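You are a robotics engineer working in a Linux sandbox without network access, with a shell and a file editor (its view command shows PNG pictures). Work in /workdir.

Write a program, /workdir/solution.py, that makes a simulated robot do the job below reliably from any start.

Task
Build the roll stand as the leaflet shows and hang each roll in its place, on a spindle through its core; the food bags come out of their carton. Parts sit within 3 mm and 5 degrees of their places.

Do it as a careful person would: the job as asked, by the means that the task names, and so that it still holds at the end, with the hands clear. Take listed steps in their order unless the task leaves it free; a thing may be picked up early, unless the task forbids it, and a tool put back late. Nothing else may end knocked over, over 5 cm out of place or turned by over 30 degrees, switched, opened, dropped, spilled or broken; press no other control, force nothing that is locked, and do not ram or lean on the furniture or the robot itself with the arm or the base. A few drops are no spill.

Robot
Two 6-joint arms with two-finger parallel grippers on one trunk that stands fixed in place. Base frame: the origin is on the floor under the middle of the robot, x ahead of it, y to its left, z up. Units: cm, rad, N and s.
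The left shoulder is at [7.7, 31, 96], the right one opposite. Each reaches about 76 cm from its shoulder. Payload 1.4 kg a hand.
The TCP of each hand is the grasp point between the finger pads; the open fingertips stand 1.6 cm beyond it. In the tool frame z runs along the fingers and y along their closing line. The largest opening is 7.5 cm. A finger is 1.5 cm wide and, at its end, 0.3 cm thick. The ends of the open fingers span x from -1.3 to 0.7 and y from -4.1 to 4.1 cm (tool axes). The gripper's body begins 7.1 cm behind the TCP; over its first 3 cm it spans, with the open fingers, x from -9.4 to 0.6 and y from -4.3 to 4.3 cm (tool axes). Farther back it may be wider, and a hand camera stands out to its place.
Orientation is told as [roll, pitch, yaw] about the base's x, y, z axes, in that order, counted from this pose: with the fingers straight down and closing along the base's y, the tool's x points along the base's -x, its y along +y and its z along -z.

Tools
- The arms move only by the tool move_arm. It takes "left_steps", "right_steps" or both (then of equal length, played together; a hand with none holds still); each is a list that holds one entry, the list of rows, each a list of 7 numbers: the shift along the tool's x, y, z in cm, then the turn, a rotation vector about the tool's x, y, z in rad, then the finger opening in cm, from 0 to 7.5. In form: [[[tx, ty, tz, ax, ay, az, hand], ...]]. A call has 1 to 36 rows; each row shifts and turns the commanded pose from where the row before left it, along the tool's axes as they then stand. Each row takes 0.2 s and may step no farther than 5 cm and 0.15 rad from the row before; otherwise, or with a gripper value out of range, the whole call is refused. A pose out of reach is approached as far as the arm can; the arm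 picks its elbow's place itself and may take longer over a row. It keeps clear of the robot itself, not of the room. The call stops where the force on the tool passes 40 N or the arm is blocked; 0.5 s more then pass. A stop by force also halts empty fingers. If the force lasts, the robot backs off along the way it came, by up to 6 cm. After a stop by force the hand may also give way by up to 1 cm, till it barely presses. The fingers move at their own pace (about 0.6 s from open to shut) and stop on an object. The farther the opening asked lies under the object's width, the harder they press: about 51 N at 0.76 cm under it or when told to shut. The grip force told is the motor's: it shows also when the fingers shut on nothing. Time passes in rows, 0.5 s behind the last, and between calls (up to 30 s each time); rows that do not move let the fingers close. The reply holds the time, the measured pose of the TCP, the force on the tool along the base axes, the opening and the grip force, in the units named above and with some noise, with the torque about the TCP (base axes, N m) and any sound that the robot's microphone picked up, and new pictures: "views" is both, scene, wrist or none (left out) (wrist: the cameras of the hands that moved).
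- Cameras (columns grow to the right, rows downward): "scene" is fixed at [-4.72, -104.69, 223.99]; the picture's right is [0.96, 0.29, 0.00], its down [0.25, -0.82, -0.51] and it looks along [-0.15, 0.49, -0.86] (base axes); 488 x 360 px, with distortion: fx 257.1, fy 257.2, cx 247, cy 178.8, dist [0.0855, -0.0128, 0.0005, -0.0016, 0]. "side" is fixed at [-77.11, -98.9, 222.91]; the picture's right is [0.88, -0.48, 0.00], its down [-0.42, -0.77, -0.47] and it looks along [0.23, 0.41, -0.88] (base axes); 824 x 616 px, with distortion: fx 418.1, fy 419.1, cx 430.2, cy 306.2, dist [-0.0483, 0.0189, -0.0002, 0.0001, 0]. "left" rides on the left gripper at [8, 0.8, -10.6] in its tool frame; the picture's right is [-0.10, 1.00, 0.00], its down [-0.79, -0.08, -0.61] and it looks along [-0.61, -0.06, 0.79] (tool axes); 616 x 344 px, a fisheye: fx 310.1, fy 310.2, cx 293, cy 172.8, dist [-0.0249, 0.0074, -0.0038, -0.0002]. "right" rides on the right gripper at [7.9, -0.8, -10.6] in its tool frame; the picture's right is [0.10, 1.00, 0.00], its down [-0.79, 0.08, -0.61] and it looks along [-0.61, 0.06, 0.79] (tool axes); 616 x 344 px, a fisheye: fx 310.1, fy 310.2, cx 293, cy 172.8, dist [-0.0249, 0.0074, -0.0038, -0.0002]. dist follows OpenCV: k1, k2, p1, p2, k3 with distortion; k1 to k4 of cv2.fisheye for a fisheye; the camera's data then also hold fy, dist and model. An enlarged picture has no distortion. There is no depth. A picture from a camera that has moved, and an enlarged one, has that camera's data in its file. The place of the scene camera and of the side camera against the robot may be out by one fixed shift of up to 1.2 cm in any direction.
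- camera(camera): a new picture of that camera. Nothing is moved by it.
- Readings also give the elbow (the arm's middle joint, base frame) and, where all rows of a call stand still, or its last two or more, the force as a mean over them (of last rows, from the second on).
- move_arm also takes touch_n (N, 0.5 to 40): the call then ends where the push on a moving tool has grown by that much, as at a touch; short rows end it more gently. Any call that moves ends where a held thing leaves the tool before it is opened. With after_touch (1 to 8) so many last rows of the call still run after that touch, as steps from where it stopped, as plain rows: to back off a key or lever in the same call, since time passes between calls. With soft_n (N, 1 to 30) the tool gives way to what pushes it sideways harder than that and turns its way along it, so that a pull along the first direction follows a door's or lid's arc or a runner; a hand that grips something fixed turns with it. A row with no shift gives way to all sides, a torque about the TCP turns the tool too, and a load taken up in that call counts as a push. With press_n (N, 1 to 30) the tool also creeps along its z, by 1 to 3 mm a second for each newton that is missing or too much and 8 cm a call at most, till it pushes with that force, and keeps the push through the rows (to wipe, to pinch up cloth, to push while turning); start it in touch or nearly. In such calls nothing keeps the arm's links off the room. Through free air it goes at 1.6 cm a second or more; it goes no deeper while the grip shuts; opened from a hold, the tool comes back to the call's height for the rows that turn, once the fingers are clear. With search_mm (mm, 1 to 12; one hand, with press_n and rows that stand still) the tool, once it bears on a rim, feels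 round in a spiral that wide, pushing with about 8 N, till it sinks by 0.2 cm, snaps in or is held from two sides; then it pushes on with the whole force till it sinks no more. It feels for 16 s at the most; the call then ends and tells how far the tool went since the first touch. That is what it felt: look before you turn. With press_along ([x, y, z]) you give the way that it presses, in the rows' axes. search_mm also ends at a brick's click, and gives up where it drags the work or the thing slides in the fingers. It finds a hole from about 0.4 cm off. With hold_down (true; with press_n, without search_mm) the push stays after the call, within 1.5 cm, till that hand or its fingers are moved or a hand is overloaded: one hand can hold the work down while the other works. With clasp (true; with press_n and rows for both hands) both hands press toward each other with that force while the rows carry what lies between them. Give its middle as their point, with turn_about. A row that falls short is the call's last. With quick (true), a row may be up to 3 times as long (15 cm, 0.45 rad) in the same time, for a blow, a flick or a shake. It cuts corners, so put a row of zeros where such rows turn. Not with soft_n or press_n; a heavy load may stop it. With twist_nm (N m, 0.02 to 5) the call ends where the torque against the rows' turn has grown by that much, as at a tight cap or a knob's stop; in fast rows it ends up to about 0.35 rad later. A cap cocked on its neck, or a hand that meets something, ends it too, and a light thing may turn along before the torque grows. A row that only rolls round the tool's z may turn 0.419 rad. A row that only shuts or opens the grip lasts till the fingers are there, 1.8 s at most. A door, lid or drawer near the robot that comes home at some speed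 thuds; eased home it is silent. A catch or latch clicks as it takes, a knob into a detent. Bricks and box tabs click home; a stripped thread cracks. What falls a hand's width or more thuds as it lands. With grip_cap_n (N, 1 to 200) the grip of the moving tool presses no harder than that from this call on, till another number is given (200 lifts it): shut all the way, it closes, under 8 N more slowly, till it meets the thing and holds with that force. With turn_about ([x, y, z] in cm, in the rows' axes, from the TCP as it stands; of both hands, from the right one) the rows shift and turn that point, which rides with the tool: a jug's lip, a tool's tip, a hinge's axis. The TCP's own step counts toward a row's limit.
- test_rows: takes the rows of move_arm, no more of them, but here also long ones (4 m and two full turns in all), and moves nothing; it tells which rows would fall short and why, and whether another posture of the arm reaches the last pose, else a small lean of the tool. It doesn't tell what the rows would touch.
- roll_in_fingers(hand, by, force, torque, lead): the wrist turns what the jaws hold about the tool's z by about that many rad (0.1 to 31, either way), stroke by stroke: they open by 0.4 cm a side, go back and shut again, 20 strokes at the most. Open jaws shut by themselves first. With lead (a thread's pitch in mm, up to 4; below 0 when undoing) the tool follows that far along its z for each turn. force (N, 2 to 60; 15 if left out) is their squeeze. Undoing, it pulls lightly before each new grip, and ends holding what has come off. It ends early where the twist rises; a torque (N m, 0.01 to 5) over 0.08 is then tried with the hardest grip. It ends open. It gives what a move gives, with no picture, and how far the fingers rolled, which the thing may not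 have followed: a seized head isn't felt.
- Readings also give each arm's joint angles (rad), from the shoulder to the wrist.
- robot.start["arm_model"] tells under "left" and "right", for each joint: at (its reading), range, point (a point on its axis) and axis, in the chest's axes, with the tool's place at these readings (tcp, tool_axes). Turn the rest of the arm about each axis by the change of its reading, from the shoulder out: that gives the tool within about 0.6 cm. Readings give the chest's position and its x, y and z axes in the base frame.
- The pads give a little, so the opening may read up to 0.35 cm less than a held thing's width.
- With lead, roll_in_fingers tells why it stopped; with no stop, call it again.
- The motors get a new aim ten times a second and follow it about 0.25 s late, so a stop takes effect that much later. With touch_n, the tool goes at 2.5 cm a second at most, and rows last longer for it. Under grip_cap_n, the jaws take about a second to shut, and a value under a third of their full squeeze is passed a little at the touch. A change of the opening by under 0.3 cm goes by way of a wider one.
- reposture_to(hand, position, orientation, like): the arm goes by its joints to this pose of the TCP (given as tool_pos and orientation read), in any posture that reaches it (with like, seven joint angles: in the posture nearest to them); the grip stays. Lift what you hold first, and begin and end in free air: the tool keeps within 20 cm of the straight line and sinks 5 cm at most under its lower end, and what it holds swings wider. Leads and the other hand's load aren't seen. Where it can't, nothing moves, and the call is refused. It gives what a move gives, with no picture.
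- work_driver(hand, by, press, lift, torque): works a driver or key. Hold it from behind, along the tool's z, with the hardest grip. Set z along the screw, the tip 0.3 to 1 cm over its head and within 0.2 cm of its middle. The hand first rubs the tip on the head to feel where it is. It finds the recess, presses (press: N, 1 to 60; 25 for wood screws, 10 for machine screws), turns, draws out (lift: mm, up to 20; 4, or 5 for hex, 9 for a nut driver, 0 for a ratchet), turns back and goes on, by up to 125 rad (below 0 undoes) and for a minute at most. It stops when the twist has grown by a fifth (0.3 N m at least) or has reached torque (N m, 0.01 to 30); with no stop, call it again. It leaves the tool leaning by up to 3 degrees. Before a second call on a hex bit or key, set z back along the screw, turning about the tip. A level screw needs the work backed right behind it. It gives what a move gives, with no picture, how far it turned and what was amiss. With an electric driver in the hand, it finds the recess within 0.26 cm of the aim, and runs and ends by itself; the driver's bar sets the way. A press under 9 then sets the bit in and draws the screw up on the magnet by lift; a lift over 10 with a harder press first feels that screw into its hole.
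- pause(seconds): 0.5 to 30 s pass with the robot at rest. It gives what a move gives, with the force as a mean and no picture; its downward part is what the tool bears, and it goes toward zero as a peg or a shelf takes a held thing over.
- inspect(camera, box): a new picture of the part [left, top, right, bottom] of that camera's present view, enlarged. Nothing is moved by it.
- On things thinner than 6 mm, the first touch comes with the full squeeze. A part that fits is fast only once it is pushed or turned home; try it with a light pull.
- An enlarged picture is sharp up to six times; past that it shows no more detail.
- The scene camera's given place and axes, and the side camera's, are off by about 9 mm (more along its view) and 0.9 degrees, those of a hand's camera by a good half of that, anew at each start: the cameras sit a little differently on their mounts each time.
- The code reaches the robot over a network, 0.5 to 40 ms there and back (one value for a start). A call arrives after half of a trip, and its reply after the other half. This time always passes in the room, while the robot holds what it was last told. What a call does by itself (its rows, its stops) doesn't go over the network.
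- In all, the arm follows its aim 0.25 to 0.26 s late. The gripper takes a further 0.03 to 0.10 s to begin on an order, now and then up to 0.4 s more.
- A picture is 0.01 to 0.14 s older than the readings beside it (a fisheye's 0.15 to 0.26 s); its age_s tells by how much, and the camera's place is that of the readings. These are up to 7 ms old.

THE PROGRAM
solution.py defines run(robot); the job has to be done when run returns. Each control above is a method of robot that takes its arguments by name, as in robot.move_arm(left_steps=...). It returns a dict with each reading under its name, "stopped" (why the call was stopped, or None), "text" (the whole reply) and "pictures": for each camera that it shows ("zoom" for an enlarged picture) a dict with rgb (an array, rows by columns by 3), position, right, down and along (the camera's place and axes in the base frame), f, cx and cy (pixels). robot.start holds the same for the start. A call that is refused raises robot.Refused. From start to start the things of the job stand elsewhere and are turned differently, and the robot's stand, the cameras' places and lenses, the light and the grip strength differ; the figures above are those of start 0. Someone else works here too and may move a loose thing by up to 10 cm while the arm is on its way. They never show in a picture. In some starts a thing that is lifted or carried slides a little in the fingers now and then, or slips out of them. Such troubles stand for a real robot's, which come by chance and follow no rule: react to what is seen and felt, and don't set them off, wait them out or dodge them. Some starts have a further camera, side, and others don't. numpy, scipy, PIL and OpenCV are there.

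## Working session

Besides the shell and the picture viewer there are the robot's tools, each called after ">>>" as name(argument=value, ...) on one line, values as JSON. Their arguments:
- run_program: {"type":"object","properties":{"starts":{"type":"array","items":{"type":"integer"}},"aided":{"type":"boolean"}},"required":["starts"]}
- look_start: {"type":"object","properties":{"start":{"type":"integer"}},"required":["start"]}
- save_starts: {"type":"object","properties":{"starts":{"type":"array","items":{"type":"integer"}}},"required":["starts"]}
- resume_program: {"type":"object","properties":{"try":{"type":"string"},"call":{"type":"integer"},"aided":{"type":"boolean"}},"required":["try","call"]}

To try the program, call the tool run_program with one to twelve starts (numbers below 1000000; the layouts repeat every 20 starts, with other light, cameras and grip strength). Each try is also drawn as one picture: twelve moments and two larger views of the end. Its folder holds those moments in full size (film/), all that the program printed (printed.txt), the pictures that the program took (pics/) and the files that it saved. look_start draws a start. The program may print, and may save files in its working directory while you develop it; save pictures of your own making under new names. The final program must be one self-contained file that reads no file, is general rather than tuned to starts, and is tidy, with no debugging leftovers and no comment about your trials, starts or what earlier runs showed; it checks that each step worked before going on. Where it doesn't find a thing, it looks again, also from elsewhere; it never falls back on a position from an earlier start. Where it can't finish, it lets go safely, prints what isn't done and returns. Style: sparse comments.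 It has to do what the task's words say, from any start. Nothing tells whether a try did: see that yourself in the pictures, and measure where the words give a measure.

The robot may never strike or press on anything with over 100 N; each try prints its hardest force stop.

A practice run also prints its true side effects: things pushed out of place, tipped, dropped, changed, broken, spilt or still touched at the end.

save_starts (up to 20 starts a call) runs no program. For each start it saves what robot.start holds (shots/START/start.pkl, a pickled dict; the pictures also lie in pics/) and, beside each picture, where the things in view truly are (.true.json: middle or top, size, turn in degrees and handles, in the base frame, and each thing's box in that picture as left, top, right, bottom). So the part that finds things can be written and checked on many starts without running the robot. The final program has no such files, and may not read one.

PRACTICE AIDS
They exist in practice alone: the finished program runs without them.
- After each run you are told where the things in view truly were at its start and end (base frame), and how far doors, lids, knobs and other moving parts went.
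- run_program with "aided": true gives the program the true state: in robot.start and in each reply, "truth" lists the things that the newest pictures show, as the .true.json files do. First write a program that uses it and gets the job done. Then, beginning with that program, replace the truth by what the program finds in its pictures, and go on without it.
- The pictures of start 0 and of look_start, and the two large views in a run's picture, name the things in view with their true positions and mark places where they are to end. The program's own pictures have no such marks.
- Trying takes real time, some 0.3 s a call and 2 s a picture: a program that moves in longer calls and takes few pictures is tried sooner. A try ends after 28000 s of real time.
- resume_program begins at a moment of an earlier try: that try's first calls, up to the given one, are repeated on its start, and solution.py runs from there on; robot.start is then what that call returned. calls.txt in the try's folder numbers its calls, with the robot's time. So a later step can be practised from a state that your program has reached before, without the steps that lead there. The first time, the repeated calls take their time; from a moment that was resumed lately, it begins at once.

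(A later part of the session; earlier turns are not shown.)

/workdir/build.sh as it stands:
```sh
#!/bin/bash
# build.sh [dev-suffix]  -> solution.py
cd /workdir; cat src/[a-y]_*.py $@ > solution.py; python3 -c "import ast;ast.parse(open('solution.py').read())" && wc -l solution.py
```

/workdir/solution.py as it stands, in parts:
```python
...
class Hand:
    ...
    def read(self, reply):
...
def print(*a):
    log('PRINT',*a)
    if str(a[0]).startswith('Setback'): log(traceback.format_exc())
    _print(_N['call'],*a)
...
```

```bash
cd /workdir && cat src/a_math.py src/b_shapes.py
```

```text
"""Builds the roll stand and hangs the four rolls, guided by the two hand cameras.

Lengths are in cm. Poses are 4x4 matrices. A part's x runs along its length.
"""
import copy
import itertools

import cv2
import numpy as np
from scipy.linalg import block_diag
from scipy.ndimage import gaussian_filter1d, grey_dilation
from scipy.sparse.csgraph import dijkstra
from scipy.spatial import ConvexHull
from scipy.spatial.distance import cdist
from scipy.spatial.transform import Rotation

X, Y, Z = np.eye(3)
RANDOM = np.random.default_rng(1)
FINGERS_DOWN = np.diag([-1.0, 1.0, -1.0, 1.0])


class Trouble(Exception):
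    """A step that did not work out."""


def unit(v):
    return v / np.maximum(np.linalg.norm(v, axis=-1, keepdims=True), 1e-12)


def shift(x=0.0, y=0.0, z=0.0):
    """A translation; arrays give a stack of poses."""
    xyz = np.stack(np.broadcast_arrays(x, y, z), -1)
    T = np.tile(np.eye(4), xyz.shape[:-1] + (1, 1))
    T[..., :3, 3] = xyz
    return T


def along(v):
    return shift(*np.moveaxis(np.asarray(v, float), -1, 0))


def turn(axis, angle):
    """A rotation about a unit axis; an array of angles gives a stack of poses."""
    angle = np.asarray(angle, float)[..., None, None]
    K = np.zeros((4, 4))
    K[:3, :3] = np.cross(np.eye(3), axis)
    return np.eye(4) + np.sin(angle) * K + (1 - np.cos(angle)) * (K @ K)


def inv(T):
    return np.linalg.inv(T)


def apply(T, points):
    return np.asarray(points, float) @ np.swapaxes(T[..., :3, :3], -1, -2) + (
        T[..., None, :3, 3] if T.ndim > 2 else T[:3, 3])


def nudge(T, d):
    """T shifted by d[:3] and turned by d[3:] about its own origin, in its own axes."""
    d = np.asarray(d, float)
    D = along(d[..., :3])
    D[..., :3, :3] = Rotation.from_rotvec(d[..., 3:].reshape(-1, 3)).as_matrix().reshape(D[..., :3, :3].shape)
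    return T @ D


def offset(A, B):
    """The d for which nudge(A, d) is B."""
    D = inv(A) @ B
    spin = Rotation.from_matrix(D[..., :3, :3].reshape(-1, 3, 3)).as_rotvec()
    return np.concatenate([D[..., :3, 3], spin.reshape(D[..., :3, 3].shape)], -1)


def apart(A, B, lever=15.0):
    """About how far a point at the lever's end goes from one pose to the other."""
    d = offset(A, B)
    return np.linalg.norm(d[..., :3], axis=-1) + lever * np.linalg.norm(d[..., 3:], axis=-1)


def line(*poses, step=1.0):
    """Poses along straight lines through the given ones."""
    legs = [nudge(A, np.linspace(0, 1, int(apart(A, B) / step) + 2)[1:, None] * offset(A, B))
            for A, B in zip(poses, poses[1:])]
    return np.concatenate([poses[0][None]] + legs)


def raised(T, height):
    return shift(z=height) @ T


def flat_pose(x, y, z, yaw):
    return shift(x, y, z) @ turn(Z, yaw)


def pointing(v):
    """The rotation that takes x along v and leaves y level."""
    return turn(Z, np.arctan2(v[1], v[0])) @ turn(Y, -np.arctan2(v[2], np.hypot(v[0], v[1])))


def unspun(T):
    """A pose turned about its x till its y is level."""
    return along(T[:3, 3]) @ pointing(T[:3, 0])


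def heading(T):
    return np.arctan2(T[..., 1, 0], T[..., 0, 0])


def wrap(angle):
    return (angle + np.pi) % (2 * np.pi) - np.pi


def grid(*axes):
    """All combinations of the given values, one array for each axis."""
    return [a.ravel() for a in np.meshgrid(*axes, indexing="ij")]


def best_of(choices):
    return max(choices, key=lambda choice: choice[0])


def climb(score, widths, first=1800, rounds=9):
    """The point of highest score within these widths about zero, by random search."""
    tries = RANDOM.uniform(-1, 1, (first, len(widths))) * widths
    for k in range(rounds):
        scores = np.concatenate([score(some) for some in np.array_split(tries, len(tries) // 300)])
        best = tries[np.argsort(-scores)[:20]]
        tries = np.repeat(best, 30, 0) + RANDOM.normal(size=(600, len(widths))) * widths * 0.25 * 0.72 ** k
        tries = np.vstack([best, np.clip(tries, -np.array(widths), widths)])
    return best[0]


class Chain:
    """Kinematics of one arm: a yaw joint, three pitch joints and a yaw-roll wrist."""

    JOINTS = [0, 1, 3, 4, 5, 6]
    LEVEL = np.array([0, 0, np.pi / 2, 0, np.pi / 2, 0])

    def __init__(self, model, chest):
        self.at = np.array(model["at"])[self.JOINTS]
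        self.limits = np.array(model["range"])[self.JOINTS]
        self.points = np.array(model["point"])[self.JOINTS] + chest
        self.axes = unit(np.array(model["axis"])[self.JOINTS])
        self.tool = shift(*(np.array(model["tcp"]) + chest))
        self.tool[:3, :3] = Rotation.from_matrix(np.array(model["tool_axes"]).T).as_matrix()
        self.tool, self.points, self.axes = self.joints(self.LEVEL)
        self.at = self.LEVEL
        self.wrist = np.array([self.points[4, 0], self.points[4, 1], self.points[5, 2]])

    def links(self, q):
        """How far each link has moved from its place at the joint angles self.at."""
        q = np.asarray(q, float)
        T, out = np.eye(4), []
        for i in range(6):
            T = T @ shift(*self.points[i]) @ turn(self.axes[i], q[..., i] - self.at[i]) @ shift(*-self.points[i])
            out.append(T)
        return np.stack(out, axis=-3)

    def joints(self, q):
        """The tool's pose, and a point on each joint's axis with its direction."""
        L = self.links(q)
        points = np.einsum("...jab,jb->...ja", L[..., :3, :3], self.points) + L[..., :3, 3]
        return L[..., 5, :, :] @ self.tool, points, np.einsum("...jab,jb->...ja", L[..., :3, :3], self.axes)

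    def pose(self, q):
        return self.links(q)[..., 5, :, :] @ self.tool

    def solve(self, T):
        """Joint angles for tool poses, and the room (rad) left to the nearest limit."""
        M = T @ inv(self.tool)
        R = M[..., :3, :3]
        w = R @ self.wrist + M[..., :3, 3] - self.points[0]
        yaw = np.arctan2(w[..., 1], w[..., 0])
        R = turn(Z, -yaw)[..., :3, :3] @ R
        side = np.arcsin(np.clip(R[..., 1, 0], -1, 1))
        pitch = np.arctan2(-R[..., 2, 0], R[..., 0, 0])
        roll = np.arctan2(-R[..., 1, 2], R[..., 1, 1])
        plane = [p[0] - 1j * p[2] for p in (*(self.points[:4] - self.points[0]), self.wrist - self.points[0])]
        upper, fore, last = np.diff(plane[1:])
        span = np.hypot(w[..., 0], w[..., 1]) - 1j * w[..., 2] - plane[1] - last * np.exp(1j * pitch)
        bend = (abs(span) ** 2 - abs(upper) ** 2 - abs(fore) ** 2) / (2 * abs(upper) * abs(fore))
        elbow = np.arccos(np.clip(bend, -1, 1)) - np.angle(fore / upper)
        shoulder = np.angle(span / (upper + fore * np.exp(1j * elbow)))
        signs = np.sign([self.axes[i, k] for i, k in enumerate((2, 1, 1, 1, 2, 0))])
        q = self.LEVEL + signs * np.stack([yaw, shoulder, elbow, wrap(pitch - shoulder - elbow), side, roll], -1)
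        return q, np.where(abs(bend) < 1, self.room(q), -abs(bend))

    def room(self, q):
        straight = 0.6 * (q[..., 2] - 0.35)
        return np.minimum(np.minimum(q - self.limits[:, 0], self.limits[:, 1] - q).min(-1), straight)


# ---------------------------------------------------------------- shapes

GREEN, WOOD, BROWN, BLUE, GREY, DARK, OTHER, CARD, HOLE = range(9)

TABLE_Z, BOARD_Z = 73.5, 74.7
FLOOR, WALL_TOP, GROOVE_Y = 1.8, 2.8, 11.2
RAIL_X, RAIL_SEATS, NOTCH = 12.2, (4.5, 9.86), 1.62
SPINDLE_X, SPINDLE_SEATS = (-8.4, -2.8, 2.8, 8.4), (4.8, 6.0, 7.2, 8.4)
SPINDLE_HALF, SPINDLE_R, ROLL_HALF, CORE_R = 13.1, 0.6, 9.94, 1.3
CORE_PLAY = CORE_R - SPINDLE_R


def box(x0, x1, y0, y1, z0, z1):
    return np.array(list(itertools.product((x0, x1), (y0, y1), (z0, z1))), float)


def slab(profile, half):
    """An (x, z) outline drawn out along y."""
    return np.array([(x, y, z) for x, z in profile for y in (-half, half)])


def rings(stations, n=20):
    a = np.arange(n) * 2 * np.pi / n
    return np.vstack([np.c_[np.full(n, x), r * np.cos(a), r * np.sin(a)] for x, r in stations])


class Shape:
    """Convex solids of known colour, with marks along their edges."""

    def __init__(self, solids, marked=True, spacing=0.6):
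        self.colours = np.array([colour for _, colour in solids])
        self.boxes = np.array([(p.min(0), p.max(0)) for p, _ in solids])
        self.low, self.high = self.boxes[:, 0].min(0), self.boxes[:, 1].max(0)
        faces, edges, corners = [], [], []
        for points, _ in solids:
            hull = ConvexHull(points)
            corners += [points, points[hull.simplices].mean(1)]
            faces.append(np.unique(hull.equations.round(6), axis=0))
            for i, near in enumerate(hull.neighbors):
                for k, j in enumerate(near):
                    if i < j and hull.equations[i, :3] @ hull.equations[j, :3] < 0.93:
                        edges.append(points[np.sort(np.delete(hull.simplices[i], k))])
        most = max(map(len, faces))
        self.planes = np.array([np.vstack([f, np.repeat(f[:1], most - len(f), 0)]) for f in faces])
        marks = []
        for a, b in edges:
            n = int(np.linalg.norm(b - a) / spacing + 0.3)
            marks += [np.r_[a + (b - a) * (k + 0.5) / n, unit(b - a)] for k in range(n)]
        marks = np.array(marks).reshape(-1, 6)
        marks = marks[np.sort(np.unique(marks[:, :3].round(2), axis=0, return_index=True)[1])]
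        self.skin = np.vstack(corners[::2] + [marks[:, :3]] + corners[1::2])
        self.skin = self.skin[np.unique((self.skin / 0.9).round(), axis=0, return_index=True)[1]]
        self.edge_marks = marks if marked else marks[:0]

    def marks(self, eye):
        """Points on the edges and the edges' directions, as seen from eye."""
        return self.edge_marks[:, :3], self.edge_marks[:, 3:]

    def cast(self, eye, rays):
        """For the rays that hit: their indices, distances, colours and face normals."""
        with np.errstate(divide="ignore", invalid="ignore"):
            t = (np.array([self.low, self.high]) - eye)[:, None] / rays
            index = np.flatnonzero((t.min(0).max(1) < t.max(0).min(1)) & (t.max(0).min(1) > 0))
            rate = np.einsum("nd,skd->nsk", rays[index], self.planes[..., :3], optimize=True)
            t = -(self.planes[..., :3] @ eye + self.planes[..., 3]) / rate
        enter = np.where(rate < 0, t, -np.inf)
        face, near = enter.argmax(2), enter.max(2)
        near[(near > np.where(rate >= 0, t, np.inf).min(2)) | (near < 0)] = np.inf
        solid = near.argmin(1)
        rows = np.arange(len(index))
        return index, near[rows, solid], self.colours[solid], self.planes[solid, face[rows, solid], :3]

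    def distance(self, points):
        """Roughly how far points lie outside the shape."""
        gap = np.maximum(self.boxes[:, 0] - points[:, None], points[:, None] - self.boxes[:, 1])
        outside = np.linalg.norm(np.maximum(gap, 0), axis=2)
        planes = (np.einsum("nd,skd->nsk", points, self.planes[..., :3], optimize=True) + self.planes[..., 3]).max(2)
        return np.where(outside > 0, np.maximum(outside, planes), planes).min(1)


class Rod(Shape):
    """A roll or a spindle: round about x, its outline depends on the eye."""

    def __init__(self, half, radius, colour, taper=0.0):
        self.half, self.radius, self.taper = half, radius, taper
        ends = [(side * half, radius - 0.45 * taper) for side in (-1, 1)]
        body = np.unique(rings(ends + [(taper - half, radius), (half - taper, radius)]), axis=0)
        super().__init__([(body, colour)], marked=False)
        self.skin = rings([(x, radius) for x in np.linspace(-half, half, 15)], 8)
        self.rims = rings(ends, 20 if taper else 32)

    def marks(self, eye):
        """Marks on the flanks, which lie closer toward a tapered tip, and on the rims."""
        xs = np.linspace(-1, 1, int(self.half * 3 / min(1.0, self.radius))) * (self.half - self.taper - 0.3)
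        if self.taper:
            xs = np.r_[xs, np.outer((-1, 1), self.half - np.arange(0.05, 1.5, 0.08)).ravel()]
        cone = np.maximum(abs(xs) - self.half + self.taper, 0)
        radius, slope = self.radius - 0.45 * cone, -0.45 * np.sign(xs) * (cone > 0)
        aside = np.arccos(np.clip((radius + slope * (eye[0] - xs)) / np.hypot(eye[1], eye[2]), -1, 1))
        around = np.arctan2(eye[2], eye[1]) + np.r_[-aside, aside]
        out = np.c_[0 * around, np.cos(around), np.sin(around)]
        xs, radius, slope = (np.tile(a, 2)[:, None] for a in (xs, radius, slope))
        return np.vstack([xs * X + radius * out, self.rims]), unit(np.vstack([X + slope * out, np.cross(X, self.rims)]))


class Roll(Rod):
    """Its ends show the card of the core, and the hole in it."""

    def __init__(self, radius, colour):
        super().__init__(ROLL_HALF, radius, colour)
        self.rims = np.vstack([self.rims, rings([(-ROLL_HALF, CORE_R), (ROLL_HALF, CORE_R)], 24)])

    def cast(self, eye, rays):
        index, far, colour, normal = super().cast(eye, rays)
        hit = eye + rays[index] * np.minimum(far, 999)[:, None]
        end = np.where(np.hypot(hit[:, 1], hit[:, 2]) < CORE_R, HOLE, CARD)
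        return index, far, np.where(abs(normal[:, 0]) > 0.9, end, colour), normal


def panel_top(x):
    return 8.78 + 0.2157 * x


def panel_shape():
    slots = sorted([(x, 0.46, z) for x, z in zip((-RAIL_X, RAIL_X), RAIL_SEATS)]
                   + [(x, 0.7, z) for x, z in zip(SPINDLE_X, SPINDLE_SEATS)])
    solids, foot = [], [(-14, 0.35), (-13.75, 0), (-14, panel_top(-14))]
    for x, half, seat in slots:
        a, b = x - half, x + half
        solids.append(foot + [(a, 0), (a, panel_top(a) - 0.33), (a - 0.2, panel_top(a - 0.2))])
        solids.append([(a, 0), (b, 0), (b, seat), (a, seat)])
        foot = [(b, 0), (b, panel_top(b) - 0.25), (b + 0.2, panel_top(b + 0.2))]
    solids.append(foot + [(13.75, 0), (14, 0.35), (14, panel_top(14))])
    return Shape([(slab(s, 0.5), WOOD) for s in solids])


def rail_shape():
    a, b = GROOVE_Y - 0.57, GROOVE_Y + 0.57
    middle = [(s * x, z) for s in (-1, 1) for x, z in ((a - 0.2, 0), (a, 0.3), (a, 3.2))]
    end = [[(a, NOTCH), (b, NOTCH), (b, 3.2), (a, 3.2)], [(b, 0.3), (b + 0.2, 0), (13, 0), (13, 3.2), (b, 3.2)]]
    return Shape([(slab(middle, 0.4), BROWN)] + [(slab(p, 0.4) * (s, 1, 1), BROWN) for p in end for s in (-1, 1)])


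def base_shape():
    plate, inner, outer, end = 1.55, 0.54, 1.48, 14.2
    solids = [box(-14.76, 14.76, -13.06, 13.06, 0.25, plate)]
    wall = [(inner, plate), (outer, plate), (outer, WALL_TOP), (inner + 0.18, WALL_TOP), (inner, WALL_TOP - 0.2)]
    for y, s in itertools.product((-GROOVE_Y, GROOVE_Y), (-1, 1)):
        solids.append(slab(wall, end)[:, [1, 0, 2]] * (1, s, 1) + (0, y, 0))
        solids.append(box(s * end, s * 14.76, y - outer, y + outer, plate, WALL_TOP))
    solids += [box(-end, end, y - inner, y + inner, plate, FLOOR) for y in (-GROOVE_Y, GROOVE_Y)]
    return Shape([(s, WOOD) for s in solids])


# Where the board's racks hold the parts, across the board from the middle of the base's place.
RACK_SPINDLES, RACK_RAILS, RACK_PANELS = (17.9, 21.2, 24.5, 27.8), (31.1, 34.9), (38.7, 42.5)
CRADLES = {"brown": -18.8, "blue": -26.1, "silver": -33.4, "white": -40.7}


def rack_shape():
    gaps = [(y, 0.75) for y in RACK_SPINDLES] + [(y, 0.55) for y in RACK_RAILS] + [(y, 0.65) for y in RACK_PANELS]
    cuts = [16.4] + [y + s * half for y, half in gaps for s in (-1, 1)] + [43.9]
    return Shape([(box(x - 0.4, x + 0.4, a, b, 0, 2), GREY)
                  for x in (-7.5, 7.5) for a, b in zip(cuts[::2], cuts[1::2])], spacing=0.8)


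def finger_shape(side):
    """A finger in the tool's axes with its pad at y = 0, from sections (z, far x, thickness)."""
    sections = [(1.6, -0.87, 0.27), (0.6, -1.84, 0.48), (-1.2, -2.93, 0.8), (-4.8, -6.0, 2.35), (-5.6, -9.4, 2.45),
                (-7.1, -9.4, 2.45)]
    cuts = [np.array([(x, side * y, z) for x in (far, 0.45) for y in (0.02, thick)]) for z, far, thick in sections]
    shape = Shape([(np.vstack(pair), DARK) for pair in zip(cuts, cuts[1:])], spacing=0.15)
    shape.edge_marks = shape.edge_marks[shape.edge_marks[:, 2] > -3.8]
    tip = [(-0.87, 1.6), (-0.43, 1.6), (0, 1.6), (0.45, 1.6), (0.45, 1.1), (0.45, -0.1), (0.45, -0.6), (-1.55, 0.9)]
    shape.skin = np.vstack([shape.skin, [(x, side * (0.6 - 0.2 * z), z) for x, z in tip]])
    return shape


def upright(radius, x, y, z0, z1):
    return rings([(z0, radius), (z1, radius)], 12)[:, [1, 2, 0]] + (x, y, 0)


def plain(colour, *solids, spacing=9.0):
    """A shape that is in the way, but whose edges are not looked for."""
    return Shape([(points, colour) for points in solids], marked=False, spacing=spacing)


BASE, PANEL, RAIL, RACK = base_shape(), panel_shape(), rail_shape(), rack_shape()
SPINDLE = Rod(SPINDLE_HALF, SPINDLE_R, BROWN, taper=0.5)
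ROLLS = {"silver": Roll(1.75, GREY), "brown": Roll(2.15, BROWN), "blue": Roll(1.8, BLUE), "white": Roll(2.0, GREY)}
CHOCKS = plain(GREY, *[box(x - 1, x + 1, -0.25, 0.25, 0, 0.5) + (0, CRADLES[name] + side * ROLLS[name].radius, 0)
                       for name in ("brown", "blue", "silver") for x in (-7, 7) for side in (-1, 1)])
CARTON = Shape([(box(-10.75, 10.25, -2.7, 2.7, 0, 5.2), GREY),
                (slab([(-10.75, 5.2), (-6.4, 7.2), (-6.37, 7.13), (-10.6, 5.2)], 2.7), BLUE)])
BOARD = Shape([(box(-17.5, 38.5, -45, 45, -1.2, 0), GREEN)], spacing=1.2)
LEAFLET = plain(GREY, slab([(18.6, 0), (38, 0), (38, 26.5)], 21) + (0, -22, 0))
TABLE = plain(GREY, box(-21, 48, -64, 60, -5, TABLE_Z - BOARD_Z))
WALL = plain(OTHER, box(-60, 60, 60, 70, -5, 90))
TRUNK = plain(DARK, box(-16, 16, -44, 44, 79, 85.5), upright(6, 6, 30, 85, 101), upright(6, 6, -30, 85, 101),
              upright(4, -3, 0, 85, 160))
FINGERS = {side: finger_shape(side) for side in (-1, 1)}
PALM = plain(DARK, box(-9.4, 0.6, -4.4, 4.4, -10.1, -5.9), upright(3.3, -4.4, 0, -21, -10.1), spacing=1.0)
CAMERA = plain(DARK, box(6.5, 10.3, -2.3, 2.3, -13.8, -9.6), box(-1, 8, -1.5, 1.5, -16, -12.5), spacing=1.0)


class Part:
    """A shape with its place in the room, or in the axes of the hand or part that holds it."""

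    def __init__(self, name, shape, place, holder=None):
        self.name, self.shape, self.place, self.holder = name, shape, place, holder
        self.doubt, self.home = None, None

    @property
    def pose(self):
        return self.place if self.holder is None else self.holder.pose @ self.place

    def put(self, pose, holder=None):
        self.holder, self.place = holder, pose if holder is None else inv(holder.pose) @ pose

    def rides(self, other):
        """Whether this part goes along when the other part or hand moves."""
        return self is other or (self.holder is not None and self.holder.rides(other))
```

```bash
cd /workdir && cat src/c_vision.py src/f_search.py; cat smoke.py
```

```text
# ---------------------------------------------------------------- seeing

# log(R/G) and log(B/G) of each colour: its middle, the half-length of its streak and its width.
CHROMA = {GREEN: ((-0.28, -0.135), (0.07, 0.04), 0.07), WOOD: ((0.25, -0.53), (0.08, -0.22), 0.065),
          BROWN: ((0.39, -0.46), (0.08, -0.2), 0.075), BLUE: ((-0.27, 0.2), (0.08, -0.04), 0.08),
          GREY: ((0.0, -0.05), (0.01, -0.11), 0.07)}
# How well a colour seen (columns) stands for a colour expected (rows).
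AKIN = np.array([[1, 0.02, 0.02, 0.1, 0.2, 0.5], [0.02, 1, 0.6, 0.02, 0.06, 0.3], [0.02, 0.6, 1, 0.02, 0.1, 0.4],
                 [0.1, 0.02, 0.02, 1, 0.3, 0.2], [0.25, 0.1, 0.1, 0.3, 1, 0.6], [0.2, 0.2, 0.2, 0.2, 0.8, 1],
                 [0.8, 0.6, 0.6, 0.8, 0.8, 0.8], [0.1, 0.8, 1, 0.5, 0.9, 1], [0.1, 0.9, 1, 0.1, 0.6, 1]], np.float32)


def camera_pose(picture):
    T = along(picture["position"])
    T[:3, :3] = Rotation.from_matrix(np.array([picture[k] for k in ("right", "down", "along")]).T).as_matrix()
    return T


def sample(image, uv):
    """The image's values at any array of pixel positions."""
    if image.ndim > 2 and image.shape[2] > 4:
        return np.concatenate([sample(image[..., :4].copy(), uv), sample(image[..., 4:].copy(), uv)], -1)
    flat = np.asarray(uv, np.float32).reshape(-1, 2)
    padded = np.zeros((-(-max(len(flat), 1) // 1024) * 1024, 2), np.float32)
    padded[:len(flat)] = flat
    out = cv2.remap(image, padded.reshape(-1, 1024, 2), None, cv2.INTER_LINEAR, borderMode=cv2.BORDER_REPLICATE)
    return out.reshape(len(padded), -1)[:len(flat)].reshape(uv.shape[:-1] + image.shape[2:])


def chroma_of(rgb):
    return np.log((rgb[..., [0, 2]] + 4) / (rgb[..., 1:2] + 4))


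def colour_odds(chroma, blur=0.0, sharpness=1.0):
    odds = []
    for middle, streak, width in CHROMA.values():
        d, streak = chroma - np.float32(middle), np.float32(streak)
        d = d - np.clip(d @ streak / (streak @ streak), -1, 1)[..., None] * streak
        odds.append((1 + (d ** 2).sum(-1) / (4 * ((width / sharpness) ** 2 + blur))) ** -4)
    return np.stack(odds, -1)


def white_balance(picture):
    """The gains of R, G and B that bring the picture's colours nearest to the known ones."""
    rgb = cv2.blur(picture["rgb"].astype(np.float32), (3, 3))[::8, ::8].reshape(-1, 3)
    chroma = chroma_of(rgb[(rgb.max(1) > 50) & (rgb.max(1) < 250)])
    red, blue = climb(lambda d: np.log(colour_odds(chroma - d[:, None], 0, 1.6).sum(-1) + 0.01).sum(1), [0.4] * 2, 600, 3)
    return np.exp([-1.08 * red, 0, -1.08 * blue]).astype(np.float32)


class View:
    """One picture from a hand's camera, whole or enlarged."""

    def __init__(self, picture, camera, gains):
        self.camera, self.blockers = camera, []
        self.dist = picture["dist"] if picture.get("model") == "fisheye" else None
        self.focal = np.array([picture["f"], picture.get("fy", picture["f"])])
        self.centre = np.array([picture["cx"], picture["cy"]]) - 0.5
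        self.rgb = cv2.GaussianBlur(picture["rgb"] * gains, (0, 0), 0.7)
        self.size = np.array(self.rgb.shape[1::-1])
        odds = colour_odds(chroma_of(self.rgb), (2.0 / (self.rgb[..., 1] + 4)) ** 2)
        odds /= odds.sum(-1, keepdims=True)
        dark = np.clip((38 - self.rgb.max(-1, keepdims=True)) / 24, 0, 1)
        dark = dark * np.maximum(odds[..., GREY:], dark ** 2)
        self.colours = np.concatenate([odds * (1 - dark), dark], -1).astype(np.float32)
        self.akin = self.colours @ AKIN.T

    @property
    def pose(self):
        return self.camera.pose

    def frozen(self, moving):
        """A copy that stays good after the hands have gone on."""
        view = copy.copy(self)
        view.camera = Part("camera", None, self.pose)
        view.blockers = [Part(part.name, part.shape, part.pose) for part in moving]
        return view

    def warp(self, angle):
        a2 = angle ** 2
        return angle * (1 + a2 * (self.dist[0] + a2 * (self.dist[1] + a2 * (self.dist[2] + a2 * self.dist[3]))))

    def pixels(self, p):
        """Where points, given in the camera's axes, show."""
        if self.dist is None:
            return self.centre + self.focal * p[..., :2] / np.maximum(p[..., 2:], 1e-3)
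        r = np.maximum(np.hypot(p[..., :1], p[..., 1:2]), 1e-9)
        return self.centre + self.focal * p[..., :2] * self.warp(np.minimum(np.arctan2(r, p[..., 2:]), 1.4)) / r

    def rays(self, uv):
        m = (uv - self.centre) / self.focal
        if self.dist is None:
            return unit(np.concatenate([m, np.ones_like(m[..., :1])], -1))
        table = np.linspace(0, 1.4, 200)
        angle = np.interp(np.linalg.norm(m, axis=-1, keepdims=True), self.warp(table), table)
        return np.concatenate([unit(m) * np.sin(angle), np.cos(angle)], -1)

    def shows(self, p, margin=4):
        uv = self.pixels(p)
        return ((uv >= margin) & (uv < self.size - 1 - margin)).all(-1) & (unit(p)[..., 2] > 0.48)

    def grid(self, step):
        """Pixel positions all over the picture."""
        return np.stack(np.meshgrid(*(np.arange(step / 2 - 0.5, n, step) for n in self.size)), -1)


def cast(eye, rays, parts):
    """For rays from a camera at pose eye: the distance, part, colour and normal of what each meets."""
    depth, which = np.full(len(rays), np.inf), np.full(len(rays), -1)
    colour, normal = np.full(len(rays), OTHER), np.tile(Z, (len(rays), 1))
    for k, part in enumerate(parts):
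        pose = part.pose
        M = inv(pose) @ eye
        index, t, c, n = part.shape.cast(M[:3, 3], rays @ M[:3, :3].T)
        nearer = t < depth[index]
        index = index[nearer]
        depth[index], which[index], colour[index], normal[index] = t[nearer], k, c[nearer], n[nearer] @ pose[:3, :3].T
    return depth, which, colour, normal


def in_sight(eye, points, parts):
    """Which points, given in the camera's axes, nothing hides."""
    return cast(eye, unit(points), parts)[0] > np.linalg.norm(points, axis=1) - 1.0


def outline(view, parts, wanted):
    """The marks of the wanted parts that should show as clean edges, and what lies to each side of them."""
    eye, found, parts = view.pose, [], parts + view.blockers
    for k, part in enumerate(parts):
        if part in wanted:
            M = inv(eye) @ part.pose
            points, tangents = part.shape.marks(inv(M)[:3, 3])
            found.append(np.c_[apply(M, points), tangents @ M[:3, :3].T, np.full(len(points), k), tangents[:, 0]])
    found = np.vstack(found)
    found = found[view.shows(found[:, :3], 6)]
    p, owner = found[:, :3], found[:, 6].astype(int)
    uv = view.pixels(p)
    slope = np.stack([view.pixels(p + 1e-3 * axis) - uv for axis in np.eye(3)], -1) * 1e3
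    normal = unit(np.einsum("nij,nj->ni", slope, found[:, 3:6])) @ [[0, 1], [-1, 0]]
    cells = np.c_[(uv / 4).round(), (2 * np.abs(normal[:, 0])).round(), owner]
    rays = view.rays(uv[:, None] + normal[:, None] * np.array([-3.2, -0.9, 0.9, 3.2])[:, None])
    depth, which, colour, facing = (a.reshape(len(p), 4, *a.shape[1:]) for a in cast(eye, rays.reshape(-1, 3), parts))
    far = np.linalg.norm(p, axis=1)[:, None]
    bright = np.array([DARK not in part.shape.colours for part in parts])[owner, None]
    colour = np.where((colour == DARK) & bright & (depth > far + 4), OTHER, colour)
    own = (which[:, 1:3] == owner[:, None]) & (np.abs(depth[:, 1:3] - far) < 0.6 + far * 0.015)
    keep = own.any(1) & (depth[:, 1:3] > far - 0.8 - far * 0.015).all(1)
    surface = np.where(colour == HOLE, CARD, colour)
    keep &= (surface[:, 0] == surface[:, 1]) & (surface[:, 2] == surface[:, 3])
    keep &= ((colour != DARK) | (which == owner[:, None])).all(1) & (colour != DARK).any(1)
    alike = np.einsum("nkd,nkd->nk", facing[:, :3], facing[:, 1:])
    round_side = np.array([isinstance(part.shape, Rod) for part in parts] + [False])[which[:, 1:3]]
    crease = ((alike[:, [0, 2]] > 0.95) | round_side).all(1) & ((alike[:, 1] < 0.8) | (which[:, 1] != which[:, 2]))
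    keep = np.flatnonzero(keep & ((colour[:, 1] != colour[:, 2]) | crease))
    keep = keep[np.unique(cells[keep], axis=0, return_index=True)[1]]
    lit = np.where(round_side.any(1), 0, facing[:, 2, 2] - facing[:, 1, 2])
    dark = np.isin(colour[:, 1:3], (DARK, HOLE))
    lit = np.where(dark.any(1), np.where(dark[:, 0], 1, -1), lit)
    pull = np.einsum("ni,nij->nj", normal, slope) @ eye[:3, :3].T
    return dict(point=apply(eye, p[keep]), pull=pull[keep], uv=uv[keep], normal=normal[keep], owner=owner[keep],
                sides=colour[keep, 1:3], lit=lit[keep], across=np.abs(found[keep, 7]) < 0.5)


def edges_near(view, marks, reach, count=4):
    """For each mark, the offsets (px) of the likeliest edges along its normal, and their merits."""
    steps = np.arange(-reach - 4, reach + 4.1, 0.5)
    uv = marks["uv"][:, None] + marks["normal"][:, None] * steps[:, None]
    beside = marks["normal"][:, None, ::-1] * (1.2, -1.2)
    rgb = sum(sample(view.rgb, uv + k * beside) for k in (-1, 0, 1)) / 3
    rise = gaussian_filter1d(rgb, 1.2, axis=1, order=1) * 2
    light = rise.mean(-1)
    tint = np.linalg.norm(rise - light[..., None], axis=-1)
    rows = np.arange(len(uv))
    differ = ((marks["sides"][:, 0] != marks["sides"][:, 1]) & (marks["sides"].max(1) < DARK))[:, None]
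    strength = np.hypot(light * np.where(differ, 0.45, 1), tint * np.where(differ, 2, 1))
    akin = sample(view.akin, uv)
    before, after = akin[rows, :, marks["sides"][:, 0]], akin[rows, :, marks["sides"][:, 1]]
    match = np.roll(before, 5, 1) * np.roll(after, -5, 1)
    swapped = np.roll(before, -5, 1) * np.roll(after, 5, 1)
    same = np.maximum(np.roll(before * after, 5, 1), np.roll(before * after, -5, 1))
    match = np.where(differ, np.maximum(match - 0.6 * np.maximum(swapped, same), 0.15 * match), 0.6 * match)
    match *= np.where(~differ & (light * marks["lit"][:, None] < 0) & (abs(marks["lit"]) > 0.4)[:, None], 0.3, 1)
    contrast = strength / (rgb.mean(-1) + 25)
    left, right = np.roll(strength, 1, 1), np.roll(strength, -1, 1)
    merit = match * contrast ** 2 / (contrast ** 2 + 0.025 ** 2) * ((strength > left) & (strength >= right))
    merit[:, np.abs(steps) > reach] = 0
    place = steps + 0.25 * np.clip((right - left) / np.maximum(2 * strength - left - right, 1e-6), -1, 1)
    best = np.argsort(-merit * np.exp(-0.5 * (steps / reach) ** 2), axis=1)[:, :count]
    return place[rows[:, None], best], merit[rows[:, None], best]


def spread(*sigmas):
    """A covariance from the shifts' sigmas (cm) and the turns' (degrees)."""
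    return np.diag(np.r_[sigmas[:3], np.radians(sigmas[3:])] ** 2)


def carried(cov, T):
    """A covariance of nudges to some frame, told for the frame that lies at T in it."""
    R = T[:3, :3].T
    A = np.block([[R, -R @ np.cross(np.eye(3), T[:3, 3])], [np.zeros((3, 3)), R]])
    return A @ cov @ A.T


class Fit:
    """Moves hands and parts, each within its covariance, till their edges lie on those in the views."""

    def __init__(self, views, parts, wanted, doubts):
        self.views, self.parts, self.wanted = views, parts, wanted
        self.movers = list(doubts)
        self.origins = [m.place.copy() for m in self.movers]
        self.root = block_diag(*[np.linalg.cholesky(cov + 1e-10 * np.eye(6)) for cov in doubts.values()])
        self.state, self.cov = np.zeros(len(self.root)), np.eye(len(self.root))
        self.information = np.eye(len(self.root))
        for width, starts in ((2.2, 24), (1.6, 6), (1.0, 0), (0.7, 0)):
            if not self.measure(width):
                break
            self.step(width, starts)

    def measure(self, width):
        rows = []
        for number, view in enumerate(self.views):
            marks = outline(view, self.parts, self.wanted)
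            if not len(marks["uv"]):
                continue
            J = np.zeros((len(marks["uv"]), len(self.state)))
            for k, mover in enumerate(self.movers):
                moved = np.array([part.rides(mover) for part in self.parts])[marks["owner"]]
                pose = mover.pose
                pull = marks["pull"] @ pose[:3, :3] * (moved - float(view.camera.rides(mover)))[:, None]
                J[:, 6 * k:6 * k + 6] = np.c_[pull, np.cross(apply(inv(pose), marks["point"]), pull)]
            J = J @ self.root
            doubt = np.sqrt(((J @ self.cov) * J).sum(1))
            reach = int(np.clip(3 * np.percentile(doubt, 97) + 2.5 * width, 4, 45))
            found = edges_near(view, marks, reach, 3 if reach < 10 else 6)
            place, merit = (np.pad(a, ((0, 0), (0, 6 - a.shape[1]))) for a in found)
            noise = np.hypot(0.6, 0.025 * np.linalg.norm(marks["pull"], axis=1))
            rows.append((J, place, merit, noise, marks["owner"], np.full(len(J), number), marks["across"],
                         marks["sides"][:, 0] != marks["sides"][:, 1]))
        self.owner = np.zeros(0, int)
        if rows:
            self.J, place, self.merit, self.noise, self.owner, self.view, self.across, self.bold = (
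                np.concatenate(a) for a in zip(*rows))
            self.place = place + (self.J @ self.state)[:, None]
            # Parts with few marks count for more, so that each is fitted in its own right.
            self.weight = np.minimum(1.0, 120 / np.bincount(self.owner)[self.owner]) ** 0.5
        return bool(rows)

    def settle(self, state, widths):
        """Expectation-maximisation from a state; returns its score, the state and its information."""
        for width in widths:
            sigma = self.noise * width / 0.6
            miss = self.place - (self.J @ state)[:, None]
            odds = self.merit * np.exp(-0.5 * (miss / sigma[:, None]) ** 2)
            total = odds.sum(1) + 0.08
            weight = self.weight * (1 - 0.08 / total) / (2.0 * sigma) ** 2
            mean = (odds * miss).sum(1) / np.maximum(total - 0.08, 1e-9)
            information = np.eye(len(state)) + self.J.T @ (weight[:, None] * self.J)
            state = state + np.linalg.solve(information, self.J.T @ (weight * mean) - state)
        return 0.25 * self.weight @ np.log(total / 0.08) - 0.5 * state @ state, state, information

    def step(self, width, starts):
        root = np.linalg.cholesky(self.cov)
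        doubt = np.percentile(np.linalg.norm(self.J @ root, axis=1), 90)
        widths = np.geomspace(max(width, 0.6 * doubt), width, 5)
        tries = [self.settle(self.state, np.r_[widths, width]), self.settle(self.state, [width] * 4)]
        if doubt > 1.2 * width:
            for _ in range(starts):
                tries.append(self.settle(self.state + 1.2 * root @ RANDOM.normal(size=len(root)), widths[1:]))
        for k in range(0, len(root), 6):
            for _ in range(starts // 4):
                kick = np.zeros(len(root))
                kick[k:k + 6] = 1.3 * RANDOM.normal(size=6)
                tries.append(self.settle(best_of(tries)[1] + root @ kick, [2 * width, width, width]))
        _, self.state, self.information = best_of(tries)
        self.cov = np.linalg.inv(self.information) * 4 + (self.cov * 0.08 if starts else 0)
        for mover, origin, d in zip(self.movers, self.origins, (self.root @ self.state).reshape(-1, 6)):
            mover.place = nudge(origin, d)

    def undo(self, mover):
        mover.place = self.origins[self.movers.index(mover)]

    def support(self, parts, view=None, across=False, clear=0.08):
        """How many marks of these parts were looked for, and the share of them that lie on an edge."""
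        mine = np.isin(self.owner, [self.parts.index(p) for p in parts])
        if mine.any():
            mine &= (self.across | (not across)) & (view is None or self.view == self.views.index(view))
        if not mine.any():
            return 0, 0.0
        miss = np.abs(self.place - (self.J @ self.state)[:, None])
        hit = ((miss < 2 * self.noise[:, None]) * np.minimum(1, self.merit / clear)).max(1)
        weight = np.where(self.bold, 1.0, 0.3)[mine]
        return int(mine.sum()), float(weight @ hit[mine] / weight.sum())

    def shows(self, part, extra=0.0):
        """Whether the edges of a part and of what is fixed in it were found, those across their length too."""
        family = [part] + [other for other in self.wanted if other.holder is part and other not in self.movers]
        (count, share), (ends, end_share) = self.support(family), self.support(family, across=True)
        least = {"silver": 0.5, "spindle": 0.65}.get(part.name, 0.6)
        return count >= 8 and share > least + extra and (end_share > 0.35 + 2 * extra or ends < 5)

    def doubt(self, mover):
        """The covariance left, in the mover's own axes."""
        rows = self.root[6 * self.movers.index(mover):][:6]
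        return rows @ np.linalg.solve(self.information, rows.T)


# ---------------------------------------------------------------- searching

CELL, SKY = 0.3, 3000.0
TABLE_X, TABLE_Y = np.arange(-32, 44, CELL), np.arange(-66, 61, CELL)


def ground(x, y):
    """The height of the board or the table, in the board's axes."""
    return np.where((x > BOARD.low[0]) & (abs(y) < BOARD.high[1]), 0, TABLE_Z - BOARD_Z)


def deceptive(places):
    """The leaflet, and the strip of table before the board, can look like a roll; little would stay lying on them."""
    x, y = places[..., 0, 3], places[..., 1, 3]
    return (x < BOARD.low[0]) | ((x > LEAFLET.low[0] + 1) & (y > LEAFLET.low[1]) & (y < LEAFLET.high[1]))


def traces(view, parts, colours):
    """At half size: the edges that the parts do not explain, as doubled angles; these colours; the parts' distance."""
    rgb = cv2.resize(view.rgb, None, fx=0.5, fy=0.5, interpolation=cv2.INTER_AREA)
    rays = view.rays(view.grid(2))
    depth, which, _, normal = cast(view.pose, rays.reshape(-1, 3), parts + view.blockers)
    surface = np.float32(2 * which + normal @ (0.2, 0.35, 0.5)).reshape(rgb.shape[:2])
    known = cv2.morphologyEx(surface, cv2.MORPH_GRADIENT, np.ones((3, 3))) > 0.18
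    a, b = np.gradient(np.log(rgb + 20), axis=(1, 0))
    edges = np.stack([(a * a - b * b).sum(-1), 2 * (a * b).sum(-1)], -1)
    edges *= ((1 - 0.8 * known) / ((a * a + b * b).sum(-1) + 0.004))[..., None]
    depth = np.minimum(depth, 999).reshape(surface.shape) * view.shows(rays)
    return np.float32(np.dstack([cv2.GaussianBlur(edges, (0, 0), 0.8), view.akin[::2, ::2, colours].max(-1), depth]))


class Search:
    """Lays a bar of a shape's size on the known things all over the table, and asks the views about each place."""

    STATIONS = np.array([-1.15, -1, -0.85, -0.5, -0.17, 0.17, 0.5, 0.85, 1, 1.15])
    LINES = np.array([(-1, -0.7), (-1, 0), (0, 0), (1, 0), (1, 0.7)])

    def __init__(self, shape, views, parts, board):
        self.shape, self.board = shape, board
        self.views = [(view, traces(view, parts, shape.colours)) for view in views]
        rays = unit(np.column_stack(grid(TABLE_X, TABLE_Y, -SKY)))
        depth = cast(raised(board, SKY), rays, [part for part in parts if part.name not in ("trunk", "wall")])[0]
        self.heights = np.maximum(SKY + rays[:, 2] * depth, -9).reshape(len(TABLE_X), -1)

    def resting(self, spots, size, relief):
        """The bar's poses at these x, y and yaw: it lies on the highest support to each side of its middle."""
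        x, y, yaw = spots.T[..., None]
        arms, rows = np.linspace(0.02, 1, 20) * size[0], np.arange(len(spots))
        back, fore = (sample(relief, np.stack([y + s * np.sin(yaw) - TABLE_Y[0], x + s * np.cos(yaw) - TABLE_X[0]], -1) / CELL)
                      for s in (-arms, arms))
        i = back.argmax(1)
        for _ in range(3):
            j = ((fore - back[rows, i, None]) / (arms + arms[i, None])).argmax(1)
            slopes = (fore[rows, j, None] - back) / (arms[j, None] + arms)
            i = slopes.argmin(1)
        slope = slopes[rows, i]
        return flat_pose(*spots.T[:2], back[rows, i] + slope * arms[i], spots[:, 2]) @ turn(Y, -np.arctan(slope))

    def score(self, places, size):
        total = np.tile(np.float32([0, 0.004, 0.01]), (len(places), len(self.LINES), len(self.STATIONS), 1))
        for view, maps in self.views:
            poses = np.float32(inv(view.pose) @ self.board @ places)
            k = np.flatnonzero(view.shows(poses[:, :3, 3], -40))
            x, y, z, middle = poses[k, :3].transpose(2, 0, 1)
            across = unit(np.cross(x, middle))
            corner = sum(np.sign((across * v).sum(1, keepdims=True)) * half * v for v, half in zip((y, z), size[1:]))
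            side = size[1] * across if isinstance(self.shape, Rod) else corner
            lines = middle[:, None] + self.LINES @ np.stack([side, across], 1)
            points = np.float32(lines[:, :, None] + size[0] * self.STATIONS[:, None] * x[:, None, None])
            uv, far = np.float32(view.pixels(points)), np.linalg.norm(points, axis=-1)
            ex, ey, colour, depth = np.moveaxis(sample(maps, uv / 2 - 0.25), -1, 0)
            u, v = np.moveaxis(unit(np.gradient(uv, axis=2)), -1, 0)
            weight = (depth > far - 1.2) * (35 / np.maximum(far, 25)) ** 3
            total[k] += weight[..., None] * np.stack([ex * (v * v - u * u) - 2 * ey * u * v, colour, np.ones_like(u)], -1)
        edge, colour = np.moveaxis(total[..., :2] / total[..., 2:], -1, 0)
        sides, ends = edge[:, [1, 3], 2:-2].mean(2).min(1), -edge[:, 2, [1, -2]].mean(1)
        inside = colour[:, 2, 2:-2].mean(1)
        outside = 0.75 * colour[:, [0, 4], 2:-2].mean((1, 2)) + 0.25 * colour[:, 2, [0, -1]].mean(1)
        return inside * (1.5 * sides + 0.5 * ends + inside - outside) - 0.015 * places[:, 2, 3] - 0.3 * deceptive(places)

    def likely(self, stance, count):
        """The places, in the board's axes, at which the shape in this stance matches the views best."""
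        size = abs(apply(stance, self.shape.high - self.shape.low)) / 2
        steps = np.arange(-int(size[2] / CELL), int(size[2] / CELL) + 1) * CELL
        ball = size[2] ** 2 - steps[:, None] ** 2 - steps ** 2
        relief = np.float32(grey_dilation(self.heights, footprint=ball >= 0, structure=np.sqrt(abs(ball))))
        spots = RANDOM.uniform((-21, -62, 0), (26, 59, np.pi), (120000, 3))
        for keep, step in ((500, 1.0), (250, 0.6), (250, 0.3), (2000, 0.0)):
            scores = np.concatenate([self.score(self.resting(some, size, relief), size)
                                     for some in np.array_split(spots, len(spots) // 2000)])
            order = np.argsort(-scores)
            cells = (spots[order] / (3, 3, 0.15)).round()
            spots = spots[order[np.sort(np.unique(cells, axis=0, return_index=True)[1])]][:keep]
            if step:
                ahead, aside, yaw = RANDOM.normal(size=(3, len(spots), 24)) * step * np.array([2, 0.3, 0.03])[:, None, None]
                c, s = np.cos(spots[:, 2:]), np.sin(spots[:, 2:])
                moves = np.stack([ahead * c - aside * s, ahead * s + aside * c, yaw], -1)
                spots = np.vstack([spots, (spots[:, None] + moves).reshape(-1, 3)])
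        places, best = self.resting(spots, size, relief), []
        while len(places) and len(best) < count:
            best.append(places[0])
            near = inv(places[0]) @ places
            places = places[(abs(near[:, 0, 3]) > 6) | (abs(near[:, 1, 3]) > 1.2) | (abs(near[:, 0, 0]) < 0.98)]
        flips = turn(Z, [0, np.pi][:1 + (self.shape in (CARTON, PANEL, BASE))])
        return (np.array(best)[:, None] @ flips @ stance @ along(-(self.shape.high + self.shape.low) / 2)).reshape(-1, 4, 4)
"""runs solution.py against a robot that always answers with the start's readings, for a few calls"""
import pickle,runpy,os,sys
os.makedirs('/tmp/smoke',exist_ok=True);os.chdir('/tmp/smoke')
class Robot:
    class Refused(Exception): pass
    start=pickle.load(open('/workdir/shots/0/start.pkl','rb'));n=0
    def __getattr__(s,name):
        def f(**k):
            Robot.n+=1
            if Robot.n>7: raise SystemExit('smoke ok')
            r=dict(s.start);r['stopped']=None;r['text']='';r['pictures']={**r['pictures'],'zoom':r['pictures']['left']};return r
        return f
runpy.run_path('/workdir/solution.py')['run'](Robot())
```

```bash
cd /workdir && ./build.sh && awk 'length>120{print FILENAME":"FNR": "length}' src/*.py | tr '\n' ' '; python3 -m pyflakes solution.py 2>&1 | head; python3 - <<'E'
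import ast,re,collections
s=open('solution.py').read();t=ast.parse(s)
names=collections.Counter(re.findall(r'[A-Za-z_]\w*',s))
for n in ast.walk(t):
    if isinstance(n,(ast.FunctionDef,ast.ClassDef)) and names[n.name]<2: print('unused',n.name)
    if isinstance(n,ast.Name) and isinstance(n.ctx,ast.Store) and names[n.id]<2: print('unused var',n.id)
    if isinstance(n,ast.FunctionDef):
        used={m.id for m in ast.walk(n) if isinstance(m,ast.Name) and isinstance(m.ctx,ast.Load)}
        for a in n.args.args:
            if a.arg not in used and a.arg!='self': print('unused arg',n.name,a.arg)
        for m in ast.walk(n):
            if isinstance(m,ast.Name) and isinstance(m.ctx,ast.Store) and m.id not in used and m.id!='_': print('unused local',n.name,m.id)
        if n.end_lineno-n.lineno>32: print('long',n.name,n.end_lineno-n.lineno)
E
```

```text
2642 solution.py
src/c_vision.py:49: 122 src/f_search.py:51: 127 src/f_search.py:76: 122 src/f_search.py:81: 121 src/f_search.py:97: 124 src/f_search.py:107: 124 src/f_sight.py:23: 124 src/f_sight.py:154: 126 src/f_sight.py:213: 122 src/f_sight.py:221: 121 src/f_sight.py:263: 121 src/f_sight.py:318: 125 src/f_sight.py:404: 124 src/g_skills.py:25: 126 src/g_skills.py:94: 124 src/g_skills.py:102: 121 src/g_skills.py:112: 123 src/g_skills.py:156: 125 src/g_skills.py:256: 121 src/g_skills.py:257: 124 src/g_skills.py:287: 121 src/g_skills.py:303: 123 src/h_job.py:46: 121 src/h_job.py:127: 130 src/h_job.py:157: 122 src/h_job.py:161: 128 src/i_rolls.py:8: 131 src/i_rolls.py:59: 121 src/i_rolls.py:62: 125 src/i_rolls.py:160: 121 src/i_rolls.py:188: 127 src/i_rolls.py:217: 123 src/i_rolls.py:239: 125 src/i_rolls.py:243: 132 src/i_rolls.py:302: 136 src/i_rolls.py:305: 125 src/j_run.py:47: 124 src/j_run.py:85: 130 
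python3.13: No module named pyflakes
long outline 35
unused arg marks eye
long route 46
long vantages 38
long sight_board 33
long take 39
long hang 62
```

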